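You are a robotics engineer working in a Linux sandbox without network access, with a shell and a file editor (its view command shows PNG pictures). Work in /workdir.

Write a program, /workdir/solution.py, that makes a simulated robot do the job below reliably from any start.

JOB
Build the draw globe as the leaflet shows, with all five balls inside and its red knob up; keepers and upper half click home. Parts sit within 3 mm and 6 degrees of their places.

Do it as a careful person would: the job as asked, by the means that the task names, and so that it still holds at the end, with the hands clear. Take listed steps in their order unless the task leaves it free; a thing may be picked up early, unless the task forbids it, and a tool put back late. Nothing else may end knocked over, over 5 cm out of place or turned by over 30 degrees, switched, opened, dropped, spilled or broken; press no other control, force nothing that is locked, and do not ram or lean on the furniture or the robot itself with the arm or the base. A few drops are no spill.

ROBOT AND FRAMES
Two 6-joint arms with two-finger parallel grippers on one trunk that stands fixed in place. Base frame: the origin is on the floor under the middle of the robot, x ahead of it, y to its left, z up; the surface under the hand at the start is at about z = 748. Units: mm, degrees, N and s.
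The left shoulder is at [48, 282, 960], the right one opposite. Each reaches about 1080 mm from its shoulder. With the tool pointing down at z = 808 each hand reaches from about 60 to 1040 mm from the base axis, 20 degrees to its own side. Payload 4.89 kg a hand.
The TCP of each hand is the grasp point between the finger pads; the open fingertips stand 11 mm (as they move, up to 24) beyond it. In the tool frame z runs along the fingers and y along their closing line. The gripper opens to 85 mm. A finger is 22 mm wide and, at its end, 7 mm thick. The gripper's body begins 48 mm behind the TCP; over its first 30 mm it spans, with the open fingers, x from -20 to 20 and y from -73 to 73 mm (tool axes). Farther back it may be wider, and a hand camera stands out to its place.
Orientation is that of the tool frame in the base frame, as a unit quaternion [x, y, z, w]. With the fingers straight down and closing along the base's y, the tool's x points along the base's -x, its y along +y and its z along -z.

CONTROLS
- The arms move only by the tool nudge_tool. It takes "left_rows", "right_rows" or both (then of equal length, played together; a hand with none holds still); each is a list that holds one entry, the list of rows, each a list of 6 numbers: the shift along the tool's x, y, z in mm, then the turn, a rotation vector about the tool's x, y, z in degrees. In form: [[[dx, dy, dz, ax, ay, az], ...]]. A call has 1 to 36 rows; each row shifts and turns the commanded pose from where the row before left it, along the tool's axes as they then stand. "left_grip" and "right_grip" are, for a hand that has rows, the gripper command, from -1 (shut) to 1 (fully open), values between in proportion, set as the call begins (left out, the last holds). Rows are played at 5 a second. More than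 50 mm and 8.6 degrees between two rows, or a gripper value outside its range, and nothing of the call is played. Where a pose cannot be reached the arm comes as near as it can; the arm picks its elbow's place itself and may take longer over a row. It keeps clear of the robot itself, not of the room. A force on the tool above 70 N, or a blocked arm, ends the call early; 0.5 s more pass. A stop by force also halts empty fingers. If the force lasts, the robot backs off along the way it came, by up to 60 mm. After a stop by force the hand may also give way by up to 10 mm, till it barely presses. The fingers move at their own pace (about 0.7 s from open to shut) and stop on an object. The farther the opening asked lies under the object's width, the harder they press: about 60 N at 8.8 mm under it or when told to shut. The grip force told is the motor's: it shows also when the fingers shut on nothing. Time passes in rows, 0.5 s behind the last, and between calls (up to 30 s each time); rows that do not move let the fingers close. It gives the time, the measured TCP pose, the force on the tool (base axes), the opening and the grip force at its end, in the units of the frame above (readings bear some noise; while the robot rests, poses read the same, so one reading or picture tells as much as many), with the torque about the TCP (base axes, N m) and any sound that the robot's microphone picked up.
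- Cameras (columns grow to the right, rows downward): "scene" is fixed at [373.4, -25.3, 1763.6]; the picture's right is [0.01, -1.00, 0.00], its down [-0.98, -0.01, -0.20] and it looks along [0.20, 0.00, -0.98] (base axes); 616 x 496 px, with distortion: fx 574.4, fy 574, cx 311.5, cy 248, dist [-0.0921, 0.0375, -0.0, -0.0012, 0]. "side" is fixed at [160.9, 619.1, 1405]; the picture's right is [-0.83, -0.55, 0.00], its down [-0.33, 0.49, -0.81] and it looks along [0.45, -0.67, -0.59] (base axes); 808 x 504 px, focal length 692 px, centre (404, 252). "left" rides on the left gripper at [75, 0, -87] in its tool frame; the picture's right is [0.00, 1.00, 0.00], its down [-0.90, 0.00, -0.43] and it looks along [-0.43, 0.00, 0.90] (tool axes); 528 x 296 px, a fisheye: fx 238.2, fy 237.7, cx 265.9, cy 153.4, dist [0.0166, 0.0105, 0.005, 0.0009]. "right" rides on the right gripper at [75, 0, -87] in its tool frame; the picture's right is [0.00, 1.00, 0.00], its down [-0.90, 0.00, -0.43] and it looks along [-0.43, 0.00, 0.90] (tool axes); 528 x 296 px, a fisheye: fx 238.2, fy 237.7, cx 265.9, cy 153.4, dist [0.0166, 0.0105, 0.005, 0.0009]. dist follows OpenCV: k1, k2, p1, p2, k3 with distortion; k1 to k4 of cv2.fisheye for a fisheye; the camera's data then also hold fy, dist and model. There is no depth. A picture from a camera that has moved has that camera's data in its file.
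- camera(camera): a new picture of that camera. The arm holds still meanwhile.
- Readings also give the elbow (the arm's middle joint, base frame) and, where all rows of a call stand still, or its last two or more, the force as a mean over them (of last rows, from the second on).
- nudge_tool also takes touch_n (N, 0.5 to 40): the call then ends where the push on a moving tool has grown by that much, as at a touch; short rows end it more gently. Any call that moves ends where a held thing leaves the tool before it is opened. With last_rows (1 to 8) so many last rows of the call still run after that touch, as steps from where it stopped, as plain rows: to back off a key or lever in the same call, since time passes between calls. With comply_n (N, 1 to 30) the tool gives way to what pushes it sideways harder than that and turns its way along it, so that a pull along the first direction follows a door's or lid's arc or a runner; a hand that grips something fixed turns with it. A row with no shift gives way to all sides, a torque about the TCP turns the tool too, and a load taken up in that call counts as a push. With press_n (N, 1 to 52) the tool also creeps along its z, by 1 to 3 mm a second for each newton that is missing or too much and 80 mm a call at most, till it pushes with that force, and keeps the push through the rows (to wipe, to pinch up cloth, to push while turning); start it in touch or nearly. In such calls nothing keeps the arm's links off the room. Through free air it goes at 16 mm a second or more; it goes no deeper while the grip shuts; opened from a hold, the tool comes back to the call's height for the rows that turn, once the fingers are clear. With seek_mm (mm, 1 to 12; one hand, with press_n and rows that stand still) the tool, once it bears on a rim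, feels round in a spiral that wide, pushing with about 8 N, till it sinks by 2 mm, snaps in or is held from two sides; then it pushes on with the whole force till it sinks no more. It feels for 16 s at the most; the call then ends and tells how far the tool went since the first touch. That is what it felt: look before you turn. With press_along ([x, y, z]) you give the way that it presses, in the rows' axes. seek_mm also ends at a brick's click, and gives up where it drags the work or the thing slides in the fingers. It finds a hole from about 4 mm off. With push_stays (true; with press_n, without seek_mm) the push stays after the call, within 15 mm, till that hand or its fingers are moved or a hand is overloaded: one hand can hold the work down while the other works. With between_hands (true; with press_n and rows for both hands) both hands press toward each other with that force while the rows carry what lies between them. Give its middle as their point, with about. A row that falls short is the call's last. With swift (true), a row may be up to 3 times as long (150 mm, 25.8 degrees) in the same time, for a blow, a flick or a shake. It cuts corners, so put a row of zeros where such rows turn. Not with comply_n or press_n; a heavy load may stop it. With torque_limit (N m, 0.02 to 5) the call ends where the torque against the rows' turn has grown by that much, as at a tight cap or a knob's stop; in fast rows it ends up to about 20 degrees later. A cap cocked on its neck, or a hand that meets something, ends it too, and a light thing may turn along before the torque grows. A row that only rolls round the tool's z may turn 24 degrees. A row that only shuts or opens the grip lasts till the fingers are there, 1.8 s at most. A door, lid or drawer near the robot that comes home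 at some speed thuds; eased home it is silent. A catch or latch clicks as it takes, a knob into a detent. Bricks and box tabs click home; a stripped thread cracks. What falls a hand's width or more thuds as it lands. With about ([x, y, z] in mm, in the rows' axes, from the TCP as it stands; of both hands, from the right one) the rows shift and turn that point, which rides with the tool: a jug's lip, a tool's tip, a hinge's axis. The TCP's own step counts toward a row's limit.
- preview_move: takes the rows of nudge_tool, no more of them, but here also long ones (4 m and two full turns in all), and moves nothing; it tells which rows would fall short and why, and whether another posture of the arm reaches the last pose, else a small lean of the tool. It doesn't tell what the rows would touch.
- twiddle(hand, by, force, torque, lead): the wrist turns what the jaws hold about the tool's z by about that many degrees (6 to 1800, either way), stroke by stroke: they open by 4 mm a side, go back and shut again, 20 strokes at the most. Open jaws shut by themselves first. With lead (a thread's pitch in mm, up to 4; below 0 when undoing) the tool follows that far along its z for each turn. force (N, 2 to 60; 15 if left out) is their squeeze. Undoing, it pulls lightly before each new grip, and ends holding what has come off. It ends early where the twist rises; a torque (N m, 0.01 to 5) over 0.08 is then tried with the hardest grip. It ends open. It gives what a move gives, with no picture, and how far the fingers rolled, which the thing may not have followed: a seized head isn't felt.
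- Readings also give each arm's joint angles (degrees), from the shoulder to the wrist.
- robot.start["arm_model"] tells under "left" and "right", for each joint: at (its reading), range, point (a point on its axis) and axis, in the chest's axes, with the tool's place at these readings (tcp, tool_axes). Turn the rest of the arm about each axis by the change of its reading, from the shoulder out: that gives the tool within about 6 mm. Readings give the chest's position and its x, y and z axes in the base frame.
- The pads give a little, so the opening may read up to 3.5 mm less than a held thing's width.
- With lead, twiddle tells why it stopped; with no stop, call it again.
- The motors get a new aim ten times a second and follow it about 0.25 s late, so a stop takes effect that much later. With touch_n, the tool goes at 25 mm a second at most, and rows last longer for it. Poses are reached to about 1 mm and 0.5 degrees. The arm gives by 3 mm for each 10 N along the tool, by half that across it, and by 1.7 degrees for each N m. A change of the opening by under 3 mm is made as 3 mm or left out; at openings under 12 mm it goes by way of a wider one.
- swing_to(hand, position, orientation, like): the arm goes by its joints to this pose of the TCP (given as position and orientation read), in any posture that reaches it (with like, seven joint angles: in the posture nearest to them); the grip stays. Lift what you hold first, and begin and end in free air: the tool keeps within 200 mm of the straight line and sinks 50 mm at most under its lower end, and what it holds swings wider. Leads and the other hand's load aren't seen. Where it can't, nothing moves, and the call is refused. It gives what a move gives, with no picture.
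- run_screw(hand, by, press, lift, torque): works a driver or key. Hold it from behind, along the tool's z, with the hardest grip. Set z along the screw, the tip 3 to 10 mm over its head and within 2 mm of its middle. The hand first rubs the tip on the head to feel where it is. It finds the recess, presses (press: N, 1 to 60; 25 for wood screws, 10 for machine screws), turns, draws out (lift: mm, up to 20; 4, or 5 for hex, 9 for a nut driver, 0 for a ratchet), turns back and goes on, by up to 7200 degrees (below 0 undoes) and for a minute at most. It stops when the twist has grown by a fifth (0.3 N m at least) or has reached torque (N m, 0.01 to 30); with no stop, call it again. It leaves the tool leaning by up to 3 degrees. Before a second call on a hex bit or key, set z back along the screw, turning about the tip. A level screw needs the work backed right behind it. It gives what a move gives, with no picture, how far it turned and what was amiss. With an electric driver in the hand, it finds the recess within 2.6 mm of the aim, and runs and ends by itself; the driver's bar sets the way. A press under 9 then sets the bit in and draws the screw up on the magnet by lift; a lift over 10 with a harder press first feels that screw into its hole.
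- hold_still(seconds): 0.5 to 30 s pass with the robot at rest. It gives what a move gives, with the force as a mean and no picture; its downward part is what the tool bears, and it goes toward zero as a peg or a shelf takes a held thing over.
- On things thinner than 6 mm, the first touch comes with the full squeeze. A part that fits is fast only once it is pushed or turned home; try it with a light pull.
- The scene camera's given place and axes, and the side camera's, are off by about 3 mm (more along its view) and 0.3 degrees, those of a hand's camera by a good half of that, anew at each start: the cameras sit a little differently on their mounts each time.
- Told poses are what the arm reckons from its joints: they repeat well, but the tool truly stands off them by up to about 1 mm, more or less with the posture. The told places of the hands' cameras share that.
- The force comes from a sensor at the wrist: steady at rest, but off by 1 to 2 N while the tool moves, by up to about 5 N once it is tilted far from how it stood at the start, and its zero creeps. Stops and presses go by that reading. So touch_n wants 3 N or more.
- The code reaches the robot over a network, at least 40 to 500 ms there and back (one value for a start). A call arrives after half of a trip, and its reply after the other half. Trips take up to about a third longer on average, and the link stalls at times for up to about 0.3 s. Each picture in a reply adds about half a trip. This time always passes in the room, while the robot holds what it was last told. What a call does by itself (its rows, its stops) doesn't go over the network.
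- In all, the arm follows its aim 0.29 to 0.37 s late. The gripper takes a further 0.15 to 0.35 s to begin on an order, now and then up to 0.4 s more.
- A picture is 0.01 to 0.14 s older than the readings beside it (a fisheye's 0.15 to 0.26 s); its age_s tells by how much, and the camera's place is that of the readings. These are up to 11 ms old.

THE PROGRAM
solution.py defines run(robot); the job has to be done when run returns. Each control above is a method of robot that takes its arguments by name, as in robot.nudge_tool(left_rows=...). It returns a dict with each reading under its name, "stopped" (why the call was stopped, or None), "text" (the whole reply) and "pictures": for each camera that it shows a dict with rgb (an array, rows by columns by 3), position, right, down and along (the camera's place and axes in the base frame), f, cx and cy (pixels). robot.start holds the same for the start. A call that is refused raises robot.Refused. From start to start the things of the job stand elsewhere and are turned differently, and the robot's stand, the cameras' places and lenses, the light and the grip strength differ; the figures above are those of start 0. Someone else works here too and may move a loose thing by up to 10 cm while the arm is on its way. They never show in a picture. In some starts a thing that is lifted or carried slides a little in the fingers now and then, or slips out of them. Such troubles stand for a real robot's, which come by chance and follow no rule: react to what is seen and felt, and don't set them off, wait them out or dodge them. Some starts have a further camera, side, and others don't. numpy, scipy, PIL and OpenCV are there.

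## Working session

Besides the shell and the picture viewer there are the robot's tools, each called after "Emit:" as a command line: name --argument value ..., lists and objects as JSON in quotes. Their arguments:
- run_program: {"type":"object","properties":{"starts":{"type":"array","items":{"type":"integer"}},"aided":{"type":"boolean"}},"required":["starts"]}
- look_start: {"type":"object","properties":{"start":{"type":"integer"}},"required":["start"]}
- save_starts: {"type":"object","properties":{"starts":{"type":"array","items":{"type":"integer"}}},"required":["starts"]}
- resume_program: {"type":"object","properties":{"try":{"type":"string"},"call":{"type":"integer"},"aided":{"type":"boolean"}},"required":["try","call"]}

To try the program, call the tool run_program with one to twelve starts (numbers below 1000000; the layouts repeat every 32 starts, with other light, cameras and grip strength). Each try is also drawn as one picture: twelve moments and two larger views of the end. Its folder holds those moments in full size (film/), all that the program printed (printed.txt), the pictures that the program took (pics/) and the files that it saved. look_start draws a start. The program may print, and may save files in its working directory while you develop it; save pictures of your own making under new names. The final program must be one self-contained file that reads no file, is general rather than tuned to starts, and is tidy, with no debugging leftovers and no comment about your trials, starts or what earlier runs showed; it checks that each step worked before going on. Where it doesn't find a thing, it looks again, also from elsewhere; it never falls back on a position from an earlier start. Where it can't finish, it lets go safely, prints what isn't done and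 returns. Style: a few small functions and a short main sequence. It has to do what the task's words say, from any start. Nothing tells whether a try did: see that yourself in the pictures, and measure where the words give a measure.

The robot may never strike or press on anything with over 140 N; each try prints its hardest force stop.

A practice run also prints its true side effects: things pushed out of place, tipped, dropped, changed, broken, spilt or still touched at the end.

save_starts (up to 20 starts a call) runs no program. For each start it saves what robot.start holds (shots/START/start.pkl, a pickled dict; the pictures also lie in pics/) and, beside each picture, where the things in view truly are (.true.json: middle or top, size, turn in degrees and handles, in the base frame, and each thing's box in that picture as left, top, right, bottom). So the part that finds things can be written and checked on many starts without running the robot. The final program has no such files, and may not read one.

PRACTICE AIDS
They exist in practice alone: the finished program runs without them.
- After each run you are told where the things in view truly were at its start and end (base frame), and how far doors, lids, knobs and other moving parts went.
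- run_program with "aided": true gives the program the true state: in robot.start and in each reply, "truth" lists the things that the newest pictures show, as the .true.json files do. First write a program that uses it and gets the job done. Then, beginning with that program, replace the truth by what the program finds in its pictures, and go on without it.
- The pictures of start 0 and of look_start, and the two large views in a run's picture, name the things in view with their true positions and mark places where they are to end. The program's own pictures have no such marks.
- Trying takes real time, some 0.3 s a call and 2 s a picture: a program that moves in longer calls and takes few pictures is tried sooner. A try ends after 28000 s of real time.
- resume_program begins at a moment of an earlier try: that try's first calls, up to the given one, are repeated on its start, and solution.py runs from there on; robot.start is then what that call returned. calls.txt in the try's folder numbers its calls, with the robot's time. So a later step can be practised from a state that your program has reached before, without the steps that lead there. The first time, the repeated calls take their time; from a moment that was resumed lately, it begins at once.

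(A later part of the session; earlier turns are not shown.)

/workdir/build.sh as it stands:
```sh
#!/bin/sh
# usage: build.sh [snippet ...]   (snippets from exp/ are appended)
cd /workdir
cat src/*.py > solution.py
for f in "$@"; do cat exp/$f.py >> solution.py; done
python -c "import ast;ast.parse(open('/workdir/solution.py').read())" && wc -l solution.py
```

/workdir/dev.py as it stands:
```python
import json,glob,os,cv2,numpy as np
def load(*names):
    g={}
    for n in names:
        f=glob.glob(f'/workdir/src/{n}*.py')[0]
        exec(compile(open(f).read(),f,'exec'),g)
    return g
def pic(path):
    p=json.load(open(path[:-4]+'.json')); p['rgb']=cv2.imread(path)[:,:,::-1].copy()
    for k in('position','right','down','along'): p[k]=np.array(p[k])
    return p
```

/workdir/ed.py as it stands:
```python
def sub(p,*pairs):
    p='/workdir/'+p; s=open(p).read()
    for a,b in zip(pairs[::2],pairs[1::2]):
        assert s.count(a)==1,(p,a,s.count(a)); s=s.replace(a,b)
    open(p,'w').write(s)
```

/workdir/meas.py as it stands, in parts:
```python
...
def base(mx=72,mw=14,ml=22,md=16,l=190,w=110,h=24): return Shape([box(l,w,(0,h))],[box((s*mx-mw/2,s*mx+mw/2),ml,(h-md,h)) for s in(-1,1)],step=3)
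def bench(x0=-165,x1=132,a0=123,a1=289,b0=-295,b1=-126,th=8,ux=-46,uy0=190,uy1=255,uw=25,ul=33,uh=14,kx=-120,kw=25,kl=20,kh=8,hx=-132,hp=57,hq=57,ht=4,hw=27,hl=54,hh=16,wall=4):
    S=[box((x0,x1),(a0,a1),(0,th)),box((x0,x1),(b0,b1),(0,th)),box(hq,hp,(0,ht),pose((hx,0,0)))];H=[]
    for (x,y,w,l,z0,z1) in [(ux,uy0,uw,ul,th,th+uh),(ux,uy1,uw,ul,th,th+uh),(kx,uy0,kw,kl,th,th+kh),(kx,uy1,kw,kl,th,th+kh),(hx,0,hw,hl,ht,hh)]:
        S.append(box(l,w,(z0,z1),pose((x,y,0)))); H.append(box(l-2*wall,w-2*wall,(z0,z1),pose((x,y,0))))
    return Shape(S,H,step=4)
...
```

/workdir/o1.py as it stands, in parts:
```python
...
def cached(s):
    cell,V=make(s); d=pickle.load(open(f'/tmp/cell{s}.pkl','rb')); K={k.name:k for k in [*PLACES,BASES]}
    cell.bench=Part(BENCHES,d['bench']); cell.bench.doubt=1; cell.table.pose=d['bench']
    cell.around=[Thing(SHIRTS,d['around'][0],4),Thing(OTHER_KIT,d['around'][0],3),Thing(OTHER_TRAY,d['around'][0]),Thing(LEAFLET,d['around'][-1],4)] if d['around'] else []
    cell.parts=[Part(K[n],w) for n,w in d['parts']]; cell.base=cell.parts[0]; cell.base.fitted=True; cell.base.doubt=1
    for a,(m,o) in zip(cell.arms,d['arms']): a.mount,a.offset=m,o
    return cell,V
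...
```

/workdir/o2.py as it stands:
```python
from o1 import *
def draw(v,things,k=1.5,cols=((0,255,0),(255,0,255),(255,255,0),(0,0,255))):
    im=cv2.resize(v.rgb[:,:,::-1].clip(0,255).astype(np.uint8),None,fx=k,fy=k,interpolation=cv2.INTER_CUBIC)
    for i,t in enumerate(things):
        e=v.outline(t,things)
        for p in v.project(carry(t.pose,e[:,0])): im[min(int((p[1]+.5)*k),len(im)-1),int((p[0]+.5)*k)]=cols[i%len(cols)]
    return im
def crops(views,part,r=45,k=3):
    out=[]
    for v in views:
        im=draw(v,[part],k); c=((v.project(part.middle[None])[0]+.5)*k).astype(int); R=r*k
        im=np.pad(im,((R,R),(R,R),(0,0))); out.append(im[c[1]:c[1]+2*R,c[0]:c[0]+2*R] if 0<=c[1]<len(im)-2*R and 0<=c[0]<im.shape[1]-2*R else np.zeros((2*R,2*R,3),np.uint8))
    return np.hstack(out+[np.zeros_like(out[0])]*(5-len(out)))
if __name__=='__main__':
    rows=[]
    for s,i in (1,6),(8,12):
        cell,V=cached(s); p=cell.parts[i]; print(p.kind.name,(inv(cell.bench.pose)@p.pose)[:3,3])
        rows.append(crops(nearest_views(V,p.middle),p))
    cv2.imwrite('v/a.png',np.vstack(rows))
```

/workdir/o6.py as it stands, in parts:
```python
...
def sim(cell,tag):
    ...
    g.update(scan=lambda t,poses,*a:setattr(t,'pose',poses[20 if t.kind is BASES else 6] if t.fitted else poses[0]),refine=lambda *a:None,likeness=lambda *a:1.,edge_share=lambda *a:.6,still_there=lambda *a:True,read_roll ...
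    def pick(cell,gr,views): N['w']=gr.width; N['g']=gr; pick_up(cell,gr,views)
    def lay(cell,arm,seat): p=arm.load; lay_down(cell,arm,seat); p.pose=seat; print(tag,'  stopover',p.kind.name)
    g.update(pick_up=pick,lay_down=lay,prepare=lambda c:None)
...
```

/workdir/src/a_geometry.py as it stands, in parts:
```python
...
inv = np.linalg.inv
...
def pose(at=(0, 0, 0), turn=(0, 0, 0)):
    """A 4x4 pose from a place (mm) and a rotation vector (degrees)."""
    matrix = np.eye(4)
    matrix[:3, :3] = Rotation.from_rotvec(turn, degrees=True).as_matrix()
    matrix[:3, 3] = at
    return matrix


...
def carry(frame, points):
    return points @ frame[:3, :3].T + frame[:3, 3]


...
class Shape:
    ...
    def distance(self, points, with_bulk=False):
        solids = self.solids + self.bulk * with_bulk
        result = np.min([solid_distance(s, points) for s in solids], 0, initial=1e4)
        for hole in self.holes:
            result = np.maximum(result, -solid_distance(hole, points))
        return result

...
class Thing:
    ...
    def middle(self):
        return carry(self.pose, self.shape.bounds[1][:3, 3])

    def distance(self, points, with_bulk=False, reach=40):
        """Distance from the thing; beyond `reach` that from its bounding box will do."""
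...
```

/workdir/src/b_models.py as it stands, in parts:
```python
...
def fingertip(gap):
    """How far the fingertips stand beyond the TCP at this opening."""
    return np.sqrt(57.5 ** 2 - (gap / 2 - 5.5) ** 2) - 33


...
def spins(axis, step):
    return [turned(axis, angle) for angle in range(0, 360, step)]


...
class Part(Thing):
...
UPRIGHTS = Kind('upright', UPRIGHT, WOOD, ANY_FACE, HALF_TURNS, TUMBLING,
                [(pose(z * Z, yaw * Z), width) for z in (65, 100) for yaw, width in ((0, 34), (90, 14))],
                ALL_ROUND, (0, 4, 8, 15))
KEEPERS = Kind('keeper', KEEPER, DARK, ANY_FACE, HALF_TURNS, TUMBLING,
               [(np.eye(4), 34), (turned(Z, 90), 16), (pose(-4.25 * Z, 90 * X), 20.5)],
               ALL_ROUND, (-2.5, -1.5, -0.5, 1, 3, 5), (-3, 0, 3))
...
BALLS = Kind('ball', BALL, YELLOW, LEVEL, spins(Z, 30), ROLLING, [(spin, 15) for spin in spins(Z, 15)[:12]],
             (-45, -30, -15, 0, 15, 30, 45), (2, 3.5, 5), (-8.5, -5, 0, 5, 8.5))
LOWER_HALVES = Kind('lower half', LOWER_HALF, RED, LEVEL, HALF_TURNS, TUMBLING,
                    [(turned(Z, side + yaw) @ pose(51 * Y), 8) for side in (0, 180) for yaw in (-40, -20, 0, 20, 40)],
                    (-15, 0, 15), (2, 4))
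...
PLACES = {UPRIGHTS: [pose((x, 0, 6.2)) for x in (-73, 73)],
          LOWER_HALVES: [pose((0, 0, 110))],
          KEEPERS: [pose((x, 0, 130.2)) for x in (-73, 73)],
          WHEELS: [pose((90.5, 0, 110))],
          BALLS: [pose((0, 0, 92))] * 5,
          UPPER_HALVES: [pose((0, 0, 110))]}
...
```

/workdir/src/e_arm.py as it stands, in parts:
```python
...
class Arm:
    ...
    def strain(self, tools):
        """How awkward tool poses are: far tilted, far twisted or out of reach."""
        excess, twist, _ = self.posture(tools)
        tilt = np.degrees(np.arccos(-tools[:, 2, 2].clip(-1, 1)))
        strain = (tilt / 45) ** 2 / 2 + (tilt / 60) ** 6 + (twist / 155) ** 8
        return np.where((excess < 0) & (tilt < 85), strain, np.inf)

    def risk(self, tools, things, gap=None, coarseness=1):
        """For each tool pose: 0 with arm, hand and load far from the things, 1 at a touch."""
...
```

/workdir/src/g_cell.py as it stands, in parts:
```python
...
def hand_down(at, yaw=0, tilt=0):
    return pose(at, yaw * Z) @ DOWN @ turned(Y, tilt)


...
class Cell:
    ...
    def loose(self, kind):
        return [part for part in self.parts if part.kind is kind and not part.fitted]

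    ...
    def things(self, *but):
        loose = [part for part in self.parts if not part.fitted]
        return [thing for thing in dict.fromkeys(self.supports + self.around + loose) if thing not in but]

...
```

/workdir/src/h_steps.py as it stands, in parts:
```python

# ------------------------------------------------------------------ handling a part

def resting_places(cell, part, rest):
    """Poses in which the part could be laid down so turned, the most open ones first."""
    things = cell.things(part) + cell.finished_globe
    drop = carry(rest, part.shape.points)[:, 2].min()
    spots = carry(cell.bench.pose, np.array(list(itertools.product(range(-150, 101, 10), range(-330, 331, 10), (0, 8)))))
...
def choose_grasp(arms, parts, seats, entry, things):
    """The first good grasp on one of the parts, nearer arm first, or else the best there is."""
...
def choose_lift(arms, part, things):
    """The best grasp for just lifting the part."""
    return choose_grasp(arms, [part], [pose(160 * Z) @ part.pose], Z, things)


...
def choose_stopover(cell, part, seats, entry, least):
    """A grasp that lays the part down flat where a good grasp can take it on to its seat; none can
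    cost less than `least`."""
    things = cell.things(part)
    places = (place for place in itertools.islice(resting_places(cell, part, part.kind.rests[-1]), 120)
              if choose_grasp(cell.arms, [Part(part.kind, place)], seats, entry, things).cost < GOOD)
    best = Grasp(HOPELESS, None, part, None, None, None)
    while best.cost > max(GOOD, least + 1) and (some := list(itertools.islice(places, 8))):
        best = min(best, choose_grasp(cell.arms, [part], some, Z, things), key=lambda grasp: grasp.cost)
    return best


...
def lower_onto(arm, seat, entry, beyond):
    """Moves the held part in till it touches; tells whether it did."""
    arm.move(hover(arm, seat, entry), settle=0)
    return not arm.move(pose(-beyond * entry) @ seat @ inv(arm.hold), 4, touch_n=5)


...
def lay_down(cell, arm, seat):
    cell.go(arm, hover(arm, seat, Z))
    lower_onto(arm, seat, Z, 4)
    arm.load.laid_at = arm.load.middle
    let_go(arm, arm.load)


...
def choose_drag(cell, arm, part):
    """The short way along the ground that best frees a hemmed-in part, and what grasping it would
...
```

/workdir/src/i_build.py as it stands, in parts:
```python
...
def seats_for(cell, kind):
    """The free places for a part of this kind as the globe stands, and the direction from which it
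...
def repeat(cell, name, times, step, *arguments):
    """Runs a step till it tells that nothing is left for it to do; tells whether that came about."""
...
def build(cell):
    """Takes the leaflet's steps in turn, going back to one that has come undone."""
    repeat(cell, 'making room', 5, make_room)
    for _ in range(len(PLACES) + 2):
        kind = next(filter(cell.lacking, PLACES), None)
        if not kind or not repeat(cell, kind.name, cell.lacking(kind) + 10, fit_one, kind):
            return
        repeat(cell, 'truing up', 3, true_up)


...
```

```bash
cd /workdir && cat > q6.py <<'EOF'
from lv import *
cell,V=cached(3); L=lambda p:(inv(cell.bench.pose)@p.pose)[:3,3]
for p in cell.parts: print(p.kind.name,L(p),(inv(cell.base.pose)@p.pose)[:3,3])
part=min(cell.loose(BALLS),key=lambda p:cell.base.distance(p.middle[None])[0])
for arm in cell.arms:
    top=part.middle+7.5*Z; tools = hand_down(top + fingertip(0) * Z) @ spins(Z, 30)
    print(arm.name,arm.strain(tools),arm.risk(tools,cell.things(part),0),choose_drag(cell,arm,part),choose_lift([arm],part,cell.things()).cost)
    for t in cell.things(part):
        r=arm.risk(tools,[t],0)
        if r.max()>.3: print('  ',getattr(t,'kind',None) and t.kind.name,r)
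cell,V=cached(8)
for p in cell.loose(KEEPERS): print(p.kind.name,L(p),p.pose[2,:3])
EOF
python q6.py
```

```text
base [ 17.45 -15.79   0.  ] [-0. -0.  0.]
upper half [  21.9  -216.88    8.  ] [  31.66 -198.63    8.  ]
lower half [ 64.42 208.16  66.  ] [ 16.18 228.25  66.  ]
upright [-24.8  336.58   0.  ] [-89.62 343.39   0.  ]
upright [-134.48  -68.09    0.  ] [-143.44  -72.4    -0.  ]
hand wheel [-187.01 -164.32   21.58] [-182.44 -174.87   21.58]
keeper [-123.48  329.      8.  ] [-186.36  322.51    8.  ]
keeper [-181.8   51.8    8. ] [-206.57   39.97    8.  ]
ball [-92.7  -40.45   7.5 ] [-105.79  -39.36    7.5 ]
ball [   1.21 -302.49    7.53] [  22.77 -286.25    7.53]
ball [ -74.51 -234.31   23.5 ] [ -61.49 -228.97   23.5 ]
ball [-127.15 -247.41   15.5 ] [-111.88 -249.08   15.5 ]
ball [-92.97 -42.34  18.42] [-105.81  -41.27   18.42]
left [0.   0.   0.   0.   0.02 0.15 0.87  inf 0.68 0.11 0.01 0.  ] [14.25 15.59 15.29 12.58 13.66 15.89 14.25 18.65 15.29 12.58 13.66 15.89] (22, None) 22
   None [0.   0.   0.   0.   0.   0.   0.   3.06 0.   0.   0.   0.  ]
   bench [0.   0.   0.   0.   0.   0.   0.   3.06 0.   0.   0.   0.  ]
   None [0.   0.   0.   0.   0.   0.   0.   3.06 0.   0.   0.   0.  ]
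   base [2.14 3.22 2.89 0.37 1.29 3.5  2.14 6.28 2.89 0.37 1.29 3.5 ]
   None [0.   0.   0.   0.   0.   0.   0.   3.06 0.   0.   0.   0.  ]
   None [0.   0.   0.   0.   0.   0.   0.   3.06 0.   0.   0.   0.  ]
   None [0.   0.   0.   0.   0.   0.   0.   3.06 0.   0.   0.   0.  ]
   upper half [0.   0.   0.   0.   0.   0.   0.   3.06 0.   0.   0.   0.  ]
   lower half [0.   0.   0.   0.   0.   0.   0.   3.06 0.   0.   0.   0.  ]
   upright [0.   0.   0.   0.   0.   0.   0.   3.06 0.   0.   0.   0.  ]
   upright [5.51 5.78 5.81 5.51 5.78 5.81 5.51 8.84 5.81 5.51 5.78 5.81]
   hand wheel [0.   0.   0.   0.   0.   0.   0.   3.06 0.   0.   0.   0.  ]
   keeper [0.   0.   0.   0.   0.   0.   0.   3.06 0.   0.   0.   0.  ]
   keeper [0.   0.   0.   0.   0.   0.   0.   3.06 0.   0.   0.   0.  ]
   ball [0.   0.   0.   0.   0.   0.   0.   3.06 0.   0.   0.   0.  ]
   ball [0.   0.   0.   0.   0.   0.   0.   3.06 0.   0.   0.   0.  ]
   ball [0.   0.   0.   0.   0.   0.   0.   3.06 0.   0.   0.   0.  ]
   ball [6.59 6.59 6.59 6.7  6.59 6.59 6.59 9.65 6.59 6.7  6.59 6.59]
right [0.   0.   0.01 0.1  0.61  inf 0.96 0.17 0.02 0.   0.   0.  ] [14.25 15.59 15.29 12.58 13.66 18.5  14.25 15.59 15.29 12.58 13.66 15.89] (22, None) 22
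   None [0.   0.   0.   0.   0.   2.61 0.   0.   0.   0.   0.   0.  ]
   bench [0.   0.   0.   0.   0.   2.61 0.   0.   0.   0.   0.   0.  ]
   None [0.   0.   0.   0.   0.   2.61 0.   0.   0.   0.   0.   0.  ]
   base [2.14 3.22 2.89 0.37 1.29 6.11 2.14 3.22 2.89 0.37 1.29 3.5 ]
   None [0.   0.   0.   0.   0.   2.61 0.   0.   0.   0.   0.   0.  ]
   None [0.   0.   0.   0.   0.   2.61 0.   0.   0.   0.   0.   0.  ]
   None [0.   0.   0.   0.   0.   2.61 0.   0.   0.   0.   0.   0.  ]
   upper half [0.   0.   0.   0.   0.   2.61 0.   0.   0.   0.   0.   0.  ]
   lower half [0.   0.   0.   0.   0.   2.61 0.   0.   0.   0.   0.   0.  ]
   upright [0.   0.   0.   0.   0.   2.61 0.   0.   0.   0.   0.   0.  ]
   upright [5.51 5.78 5.81 5.51 5.78 8.41 5.51 5.78 5.81 5.51 5.78 5.81]
   hand wheel [0.   0.   0.   0.   0.   2.61 0.   0.   0.   0.   0.   0.  ]
   keeper [0.   0.   0.   0.   0.   2.61 0.   0.   0.   0.   0.   0.  ]
   keeper [0.   0.   0.   0.   0.   2.61 0.   0.   0.   0.   0.   0.  ]
   ball [0.   0.   0.   0.   0.   2.61 0.   0.   0.   0.   0.   0.  ]
   ball [0.   0.   0.   0.   0.   2.61 0.   0.   0.   0.   0.   0.  ]
   ball [0.   0.   0.   0.   0.   2.61 0.   0.   0.   0.   0.   0.  ]
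   ball [6.59 6.59 6.59 6.7  6.59 9.2  6.59 6.59 6.59 6.7  6.59 6.59]
keeper [-185.71  -68.81    8.87] [-1.    0.05 -0.  ]
keeper [-133.29 -102.81    6.  ] [ 0.  0. -1.]
```

```bash
cd /workdir && (timeout 570 python o1.py 1 3 5 9 14 15 > /tmp/a.txt 2>&1 &); timeout 570 python o1.py 8 16 17 21 24 27 2>&1 | tail -40; sleep 10; cat /tmp/a.txt
```

```text
8 3 5 48s off [-1.07 -1.51 -0.  ] base yaw err 0.1 lead 0.87
     bas 140 | upp 109 | low 108 | upr 105 | upr 95 | han 116 | kee 96 | kee 97 | bal 117 | bal 78 | bal 74 | bal 70 | bal 74
16 3 5 51s off [-1.87 -1.51 -0.  ] base yaw err 0.2 lead 1.0
     bas 142 | upp 105 | low 126 | upr 108 | upr 98 | han 111 | kee 110 | kee 108 | bal 92 | bal 95 | bal 78 | bal 77 | bal 76
17 3 5 51s off [-1.21  1.5   0.  ] base yaw err 0.3 lead 1.0
     bas 146 | upp 118 | low 128 | upr 111 | upr 65 | han 137 | kee 108 | kee 97 | bal 125 | bal 112 | bal 104 | bal 100 | bal 82
21 3 5 45s off [ 0.79 -0.69  0.  ] base yaw err 0.1 lead 0.87
     bas 142 | upp 112 | low 109 | upr 112 | upr 100 | han 126 | kee 92 | kee 91 | bal 93 | bal 97 | bal 97 | bal 88 | bal 89
24 3 5 50s off [-1.39 -0.17 -0.  ] base yaw err -0.1 lead 0.99
     bas 142 | upp 113 | low 119 | upr 125 | upr 112 | han 122 | kee 113 | kee 96 | bal 126 | bal 112 | bal 107 | bal 93 | bal 92
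27 3 5 45s off [ 0.94 -0.81 -0.  ] base yaw err -0.0 lead 0.96
     bas 138 | upp 109 | low 118 | upr 117 | upr 109 | han 131 | kee 101 | kee 90 | bal 117 | bal 108 | bal 99 | bal 95 | bal 90
1 3 5 47s off [-2.96 -0.94 -0.  ] base yaw err -0.0 lead 0.97
     bas 148 | upp 107 | low 112 | upr 89 | upr 110 | han 120 | kee 96 | kee 99 | bal 96 | bal 97 | bal 77 | bal 77 | bal 69
3 3 5 50s off [-0.55 -1.86 -0.  ] base yaw err 0.0 lead 0.99
     bas 136 | upp 107 | low 106 | upr 117 | upr 102 | han 106 | kee 102 | kee 94 | bal 110 | bal 104 | bal 87 | bal 71 | bal 75
5 3 5 51s off [-0.33 -0.89  0.  ] base yaw err 0.0 lead 0.94
     bas 142 | upp 115 | low 112 | upr 120 | upr 112 | han 127 | kee 112 | kee 103 | bal 109 | bal 103 | bal 102 | bal 96 | bal 100
9 3 5 46s off [ 0.45 -0.12 -0.  ] base yaw err -0.0 lead 0.89
     bas 139 | upp 110 | low 119 | upr 120 | upr 110 | han 127 | kee 96 | kee 89 | bal 98 | bal 89 | bal 89 | bal 86 | bal 82
14 3 5 52s off [-1.81  0.52 -0.  ] base yaw err 0.0 lead 1.0
     bas 152 | upp 114 | low 131 | upr 107 | upr 113 | han 124 | kee 105 | kee 93 | bal 109 | bal 113 | bal 109 | bal 100 | bal 86
15 3 5 46s off [-2.03 -1.59 -0.  ] base yaw err -0.0 lead 1.0
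     bas 144 | upp 114 | low 102 | upr 123 | upr 120 | han 131 | kee 93 | kee 96 | bal 122 | bal 101 | bal 98 | bal 88 | bal 82
```

```bash
cd /workdir && python - <<'EOF'
from ed import sub
sub('o6.py',"def pick(cell,gr,views): N['w']=gr.width;","def pick(cell,gr,views): os.environ.get('V') and print('   pick',gr.part.kind.name,gr.arm and gr.arm.name,round(gr.cost,1),gr.width,(inv(cell.bench.pose)@gr.part.pose)[:3,3],gr.part.pose[2,:3]); N['w']=gr.width;")
EOF
(V=1 timeout 570 python o6.py 3 > /tmp/a.txt 2>&1 &); V=1 timeout 570 python o6.py 8 2>&1 | tail -40; cat /tmp/a.txt
```

```text
   pick upright left 0.0 14 [-35.23 157.62   8.  ] [0. 0. 1.]
   pick upright left 0.0 14 [-94.96  75.66   0.  ] [ 0. -0.  1.]
   pick lower half left 0.0 8 [ 65.61 207.97  65.43] [-0. -0.  1.]
   pick keeper right 5.9 34.0 [-185.71  -68.8     8.88] [-1.    0.05 -0.  ]
   pick keeper right 3.6 16.0 [-133.32 -102.8     6.  ] [ 0.  0. -1.]
8   stopover keeper
   pick keeper right 22 None [-100. -250.   14.] [-0. -0. -1.]
8 TROUBLE there is no room to grasp it ['fit_one', 'fetch', 'pick', 'pick_up', 'reach_for']
8 done 1167 56 164s
   pick ball left 8.2 15 [-91.16 -41.59   7.5 ] [ 0. -0.  1.]
3   stopover ball
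   pick upright left 0.0 14 [-24.8  336.58   0.  ] [ 0. -0.  1.]
   pick upright right 0.0 14 [-134.47  -68.09    0.  ] [0. 0. 1.]
   pick lower half left 0.0 8 [ 63.82 208.19  68.1 ] [-0.  0.  1.]
   pick keeper left 5.9 34.0 [-123.48  329.      8.  ] [-1.  0. -0.]
   pick keeper left 6.5 34.0 [-181.8    51.81    8.  ] [-1. -0. -0.]
   pick hand wheel right 0.5 43 [-186.98 -164.31   21.55] [-0.    1.   -0.07]
   pick ball right 1.9 15 [   3.07 -303.64    7.5 ] [ 0. -0.  1.]
   pick ball right 1.4 15 [-126.04 -249.94   16.  ] [ 0. -0.  1.]
   pick ball right 0.2 15 [ -72.89 -236.95   23.5 ] [ 0. -0.  1.]
   pick ball left 0.2 15 [-168.68   97.78    7.5 ] [ 0. -0.  1.]
   pick ball left 0.2 15 [-100.    80.     7.5] [ 0. -0.  1.]
   pick upper half right 0.0 24 [  21.88 -216.86    8.  ] [ 0. -0.  1.]
3 done 2641 123 35s
```

```bash
cd /workdir && grep -E 'pick|cheaper|roll' runs/020_start40/log.txt runs/020_start56/log.txt | cut -c1-170 | grep -v 'w 15' ; cat > q7.py <<'EOF'
from lv import *
cell,V=cached(8); L=lambda w:(inv(cell.bench.pose)@w)[:3,3]
for k,n in (UPRIGHTS,2),(LOWER_HALVES,1),(KEEPERS,1):
    for p,pl in zip(cell.loose(k)[:n],PLACES[k]): p.fitted,p.pose,p.doubt=True,cell.base.pose@pl,1
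part=cell.loose(KEEPERS)[0]; seats,entry=seats_for(cell,KEEPERS); things=cell.things(part)
print(cell.bench.pose[:3,3],L(part.pose),L(seats[0]))
t0=time.time(); P=list(itertools.islice(resting_places(cell, part, part.kind.rests[-1]), 120)); print(len(P))
for i,pl in enumerate(P[:40]):
    a=choose_grasp(cell.arms,[Part(KEEPERS,pl)],seats,entry,things); b=choose_grasp(cell.arms,[part],[pl],Z,things)
    print(L(pl),pl[:3,2],f'on {a.cost:.1f} to {b.cost:.1f} {b.width}',flush=True)
EOF
timeout 500 python q7.py
```

```text
runs/020_start40/log.txt:[47 94s]   pick left cost 0.0 tilt 0/0 w 14 at [-35.5 157.0   8.0] up [-0.0 -0.0  1.0]
runs/020_start40/log.txt:[72 156s]   pick left cost 0.0 tilt 0/0 w 14 at [-95.2  74.9   0.0] up [-0.0 -0.0  1.0]
runs/020_start40/log.txt:[97 221s]   pick left cost 0.0 tilt 0/0 w 8 at [ 65.4 208.3  64.2] up [ 0.0 -0.0  1.0]
runs/020_start40/log.txt:[122 302s]   pick right cost 5.8 tilt 45/45 w 34.0 at [-185.5  -69.3    8.0] up [-1.0 -0.0 -0.0]
runs/020_start40/log.txt:[147 376s]   pick right cost 15.3 tilt 15/75 w 34.0 at [-133.6 -103.3    6.0] up [-0.0  0.0 -1.0]
runs/020_start40/log.txt:[170 469s]   pick left cost 5.8 tilt 45/46 w 34.0 at [-149.7  179.6   16.0] up [-1.0  0.0 -0.0]
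runs/020_start40/log.txt:[196 550s]   pick right cost 1.1 tilt 3/0 w 43 at [113.4 -77.8  21.6] up [0.0 1.0 0.0]
runs/020_start40/log.txt:[336 895s]   pick right cost 0.0 tilt 0/0 w 24 at [  30.8 -239.2    8.0] up [-0.0 -0.0  1.0]
runs/020_start56/log.txt:[47 98s]   pick left cost 0.0 tilt 0/0 w 14 at [-33.2 321.2   0.0] up [0.0 0.0 1.0]
runs/020_start56/log.txt:[72 165s]   pick left cost 0.0 tilt 0/0 w 14 at [101.6  59.4  -0.0] up [-0.0 -0.0  1.0]
runs/020_start56/log.txt:[98 253s]   pick left cost 0.0 tilt 0/0 w 8 at [ 66.3 208.0  64.6] up [0.0 0.0 1.0]
runs/020_start56/log.txt:[122 333s]   pick left cost 5.9 tilt 45/45 w 34.0 at [-166.8   91.5    8.0] up [-1.0  0.0  0.0]
runs/020_start56/log.txt:[155 446s]   pick left cost 17.2 tilt 45/45 w 34.0 at [-75.6 105.0   6.0] up [-0.0  0.0 -1.0]
runs/020_start56/log.txt:[176 537s]   pick left cost 6.3 tilt 45/46 w 34.0 at [ -0.7 249.6  16.0] up [-1.0  0.0 -0.0]
runs/020_start56/log.txt:[203 617s]   pick left cost 0.4 tilt 4/0 w 43 at [-98.8 -84.1  21.6] up [-0.0  1.0 -0.1]
runs/020_start56/log.txt:[320 943s]     roll (np.float64(6.933465300878199), array([-10.0,  -0.0,  -0.0]))
runs/020_start56/log.txt:[358 1064s]   pick right cost 0.0 tilt 0/0 w 24 at [  17.8 -186.9    8.0] up [0.0 0.0 1.0]
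[688.93  28.49 740.  ] [-133.32 -102.8     6.  ] [  0.57 -72.69 130.2 ]
120
[-130. -330.    8.] [1. 0. 0.] on 13.9 to 22.0 None
[-130. -330.    8.] [0.71 0.71 0.  ] on 5.8 to 22.0 None
[-130. -330.    8.] [0. 1. 0.] on 5.8 to 22.0 None
[-130. -330.    8.] [-0.71  0.71  0.  ] on 5.9 to 22.0 None
[-130. -330.    8.] [-1.  0.  0.] on 8.8 to 22.0 None
[-130. -330.    8.] [-0.71 -0.71  0.  ] on 12.9 to 22.0 None
[-130. -330.    8.] [-0. -1.  0.] on 7.9 to 22.0 None
[-130. -330.    8.] [ 0.71 -0.71  0.  ] on 12.9 to 22.0 None
[-130. -170.   16.] [0.71 0.71 0.  ] on 11.6 to 22.0 None
[-130. -170.   16.] [0. 1. 0.] on 5.8 to 22.0 None
[-150. -200.   16.] [1. 0. 0.] on 5.8 to 15.6 34.0
[-150. -200.   16.] [-1.  0.  0.] on 5.8 to 22.0 None
[-110. -200.   16.] [-1.  0.  0.] on 10.8 to 22.0 None
[-110. -200.   16.] [-0.71 -0.71  0.  ] on 5.9 to 22.0 None
[-130. -230.   16.] [0.71 0.71 0.  ] on 13.3 to 22.0 None
[-130. -230.   16.] [0. 1. 0.] on 5.8 to 22.0 None
[-100. -250.   16.] [1. 0. 0.] on 10.4 to 22.0 None
[-100. -250.   16.] [0.71 0.71 0.  ] on 10.4 to 22.0 None
[-100. -250.   16.] [0. 1. 0.] on 22.0 to 22.0 None
[-100. -250.   16.] [-0.71  0.71  0.  ] on 22.0 to 22.0 None
[-100. -250.   16.] [-1.  0.  0.] on 5.8 to 22.0 None
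[-100. -250.   16.] [-0.71 -0.71  0.  ] on 5.9 to 22.0 None
[-100. -250.   16.] [-0. -1.  0.] on 22.0 to 22.0 None
[-100. -250.   16.] [ 0.71 -0.71  0.  ] on 22.0 to 22.0 None
[-150. -260.   16.] [1. 0. 0.] on 5.8 to 21.0 34.0
[-150. -260.   16.] [-1.  0.  0.] on 5.8 to 22.0 None
[ -90. -330.    8.] [1. 0. 0.] on 17.6 to 22.0 None
[ -90. -330.    8.] [0.71 0.71 0.  ] on 7.7 to 22.0 None
[ -90. -330.    8.] [0. 1. 0.] on 5.8 to 22.0 None
[ -90. -330.    8.] [-0.71  0.71  0.  ] on 6.0 to 22.0 None
[ -90. -330.    8.] [-1.  0.  0.] on 9.4 to 22.0 None
[ -90. -330.    8.] [-0.71 -0.71  0.  ] on 15.6 to 22.0 None
[ -90. -330.    8.] [-0. -1.  0.] on 10.6 to 22.0 None
[ -90. -330.    8.] [ 0.71 -0.71  0.  ] on 13.0 to 22.0 None
[-120.  160.   16.] [1. 0. 0.] on 22.0 to 22.0 None
[-120.  160.   16.] [0.71 0.71 0.  ] on 22.0 to 22.0 None
[-120.  160.   16.] [0. 1. 0.] on 12.0 to 22.0 None
[-120.  160.   16.] [-0.71  0.71  0.  ] on 22.0 to 22.0 None
[-120.  160.   16.] [-1.  0.  0.] on 22.0 to 22.0 None
[-120.  160.   16.] [-0.71 -0.71  0.  ] on 6.5 to 22.0 None
```

```bash
cd /workdir && sed -i 's/b=choose_grasp(cell.arms,\[part\],\[pl\],Z,things)/b=choose_grasp(cell.arms,[part],[pose(6*Z)@pl],Z,things)/; s/{b.width}'"'"',flush/{b.width}'"'"',b.grip is not None and (np.degrees(np.arccos(-(part.pose@b.grip)[2,2])).round(),contact(KEEPER,b.grip,b.width).round(),b.arm.risk(part.pose@b.grip,things,b.width),b.arm.risk(b.seat@b.grip,things,b.width)),flush/; s/P\[:40\]/P[:26]/' q7.py && timeout 500 python q7.py
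```

```text
[688.93  28.49 740.  ] [-133.32 -102.8     6.  ] [  0.57 -72.69 130.2 ]
120
[-130. -330.    8.] [1. 0. 0.] on 13.9 to 22.0 None False
[-130. -330.    8.] [0.71 0.71 0.  ] on 5.8 to 22.0 None False
[-130. -330.    8.] [0. 1. 0.] on 5.8 to 22.0 None False
[-130. -330.    8.] [-0.71  0.71  0.  ] on 5.9 to 22.0 None False
[-130. -330.    8.] [-1.  0.  0.] on 8.8 to 22.0 None False
[-130. -330.    8.] [-0.71 -0.71  0.  ] on 12.9 to 22.0 None False
[-130. -330.    8.] [-0. -1.  0.] on 7.9 to 17.5 34.0 (np.float64(30.0), np.float64(35.0), array([0.21]), array([0.36]))
[-130. -330.    8.] [ 0.71 -0.71  0.  ] on 12.9 to 22.0 None False
[-130. -170.   16.] [0.71 0.71 0.  ] on 11.6 to 19.4 34.0 (np.float64(30.0), np.float64(69.0), array([0.55]), array([0.25]))
[-130. -170.   16.] [0. 1. 0.] on 5.8 to 14.1 34.0 (np.float64(30.0), np.float64(35.0), array([0.21]), array([0.04]))
[-150. -200.   16.] [1. 0. 0.] on 5.8 to 9.5 34.0 (np.float64(15.0), np.float64(41.0), array([0.09]), array([0.02]))
[-150. -200.   16.] [-1.  0.  0.] on 5.8 to 22.0 None False
[-110. -200.   16.] [-1.  0.  0.] on 10.8 to 22.0 None False
[-110. -200.   16.] [-0.71 -0.71  0.  ] on 5.9 to 22.0 None False
[-130. -230.   16.] [0.71 0.71 0.  ] on 13.3 to 22.0 None False
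[-130. -230.   16.] [0. 1. 0.] on 5.8 to 14.2 34.0 (np.float64(30.0), np.float64(35.0), array([0.21]), array([0.05]))
[-100. -250.   16.] [1. 0. 0.] on 10.4 to 16.1 34.0 (np.float64(15.0), np.float64(38.0), array([0.29]), array([0.45]))
[-100. -250.   16.] [0.71 0.71 0.  ] on 10.4 to 14.5 34.0 (np.float64(30.0), np.float64(35.0), array([0.21]), array([0.04]))
[-100. -250.   16.] [0. 1. 0.] on 22.0 to 22.0 None False
[-100. -250.   16.] [-0.71  0.71  0.  ] on 22.0 to 22.0 None False
[-100. -250.   16.] [-1.  0.  0.] on 5.8 to 22.0 None False
[-100. -250.   16.] [-0.71 -0.71  0.  ] on 5.9 to 22.0 None False
[-100. -250.   16.] [-0. -1.  0.] on 22.0 to 22.0 None False
[-100. -250.   16.] [ 0.71 -0.71  0.  ] on 22.0 to 22.0 None False
[-150. -260.   16.] [1. 0. 0.] on 5.8 to 11.0 34.0 (np.float64(15.0), np.float64(41.0), array([0.09]), array([0.15]))
[-150. -260.   16.] [-1.  0.  0.] on 5.8 to 22.0 None False
```

```bash
cd /workdir && python - <<'EOF'
from ed import sub
sub('src/h_steps.py','''        best = min(best, choose_grasp(cell.arms, [part], some, Z, things), key=lambda grasp: grasp.cost)
''','''        best = min(best, choose_grasp(cell.arms, [part], pose(DROP * Z) @ some, Z, things), key=lambda grasp: grasp.cost)
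''','''    lower_onto(arm, seat, Z, 4)
''','''    lower_onto(arm, seat, Z, DROP + 4)
''','''handling a part

''','''handling a part

DROP = 6  # a tilted fingertip may touch the ground while the part is still this far above it


''')
sub('o6.py',"p.pose=seat; print","p.pose=seat; p.pose=pose(-distance(cell.supports,carry(seat,p.shape.points)).min()*Z)@seat; print")
EOF
(V=1 timeout 570 python o6.py 24 > /tmp/a.txt 2>&1 &); V=1 timeout 570 python o6.py 8 2>&1 | grep -v ball; sleep 5; grep -v ball /tmp/a.txt; ./build.sh log
```

```text
   pick upright left 0.0 14 [-35.23 157.62   8.  ] [0. 0. 1.]
   pick upright left 0.0 14 [-94.96  75.66   0.  ] [ 0. -0.  1.]
   pick lower half left 0.0 8 [ 65.61 207.97  65.43] [-0. -0.  1.]
   pick keeper right 5.9 34.0 [-185.71  -68.8     8.88] [-1.    0.05 -0.  ]
   pick keeper right 9.5 34.0 [-133.32 -102.8     6.  ] [ 0.  0. -1.]
8   stopover keeper
   pick keeper left 5.8 34.0 [-150.  180.   16.] [-1.  0.  0.]
   pick hand wheel right 0.9 43 [113.88 -78.27  21.55] [0.   1.   0.07]
   pick upper half right 0.0 24 [  30.57 -239.68    8.  ] [-0.  0.  1.]
8 done 2668 123 99s
   pick upright left 0.0 14 [-34.65 320.67   0.  ] [0. 0. 1.]
   pick upright left 0.0 14 [100.92  59.3    0.  ] [-0.  0.  1.]
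   pick lower half left 0.0 8 [ 65.21 207.6   65.45] [-0.  0.  1.]
   pick keeper left 5.8 34.0 [-167.58   91.05    8.  ] [-1.  0. -0.]
   pick keeper left 5.9 34.0 [-76.65 104.52   6.  ] [-0.  0. -1.]
24   stopover keeper
   pick keeper left 7.5 34.0 [-120.  150.   16.] [-1.  0.  0.]
   pick hand wheel left 0.3 43 [-99.61 -84.88  21.55] [-0.    1.    0.07]
   pick upper half right 0.0 24 [  17.32 -187.11    8.  ] [-0.  0.  1.]
24 done 2730 126 68s
1790 solution.py
```

```bash
cd /workdir && python - <<'EOF'
from ed import sub
sub('src/i_build.py','''    repeat(cell, 'making room', 5, make_room)
    for _ in range(len(PLACES) + 2):
''','''    for _ in range(len(PLACES) + 2):
        repeat(cell, 'making room', 4, make_room)
''')
EOF
./build.sh log
```

```text
1790 solution.py
```

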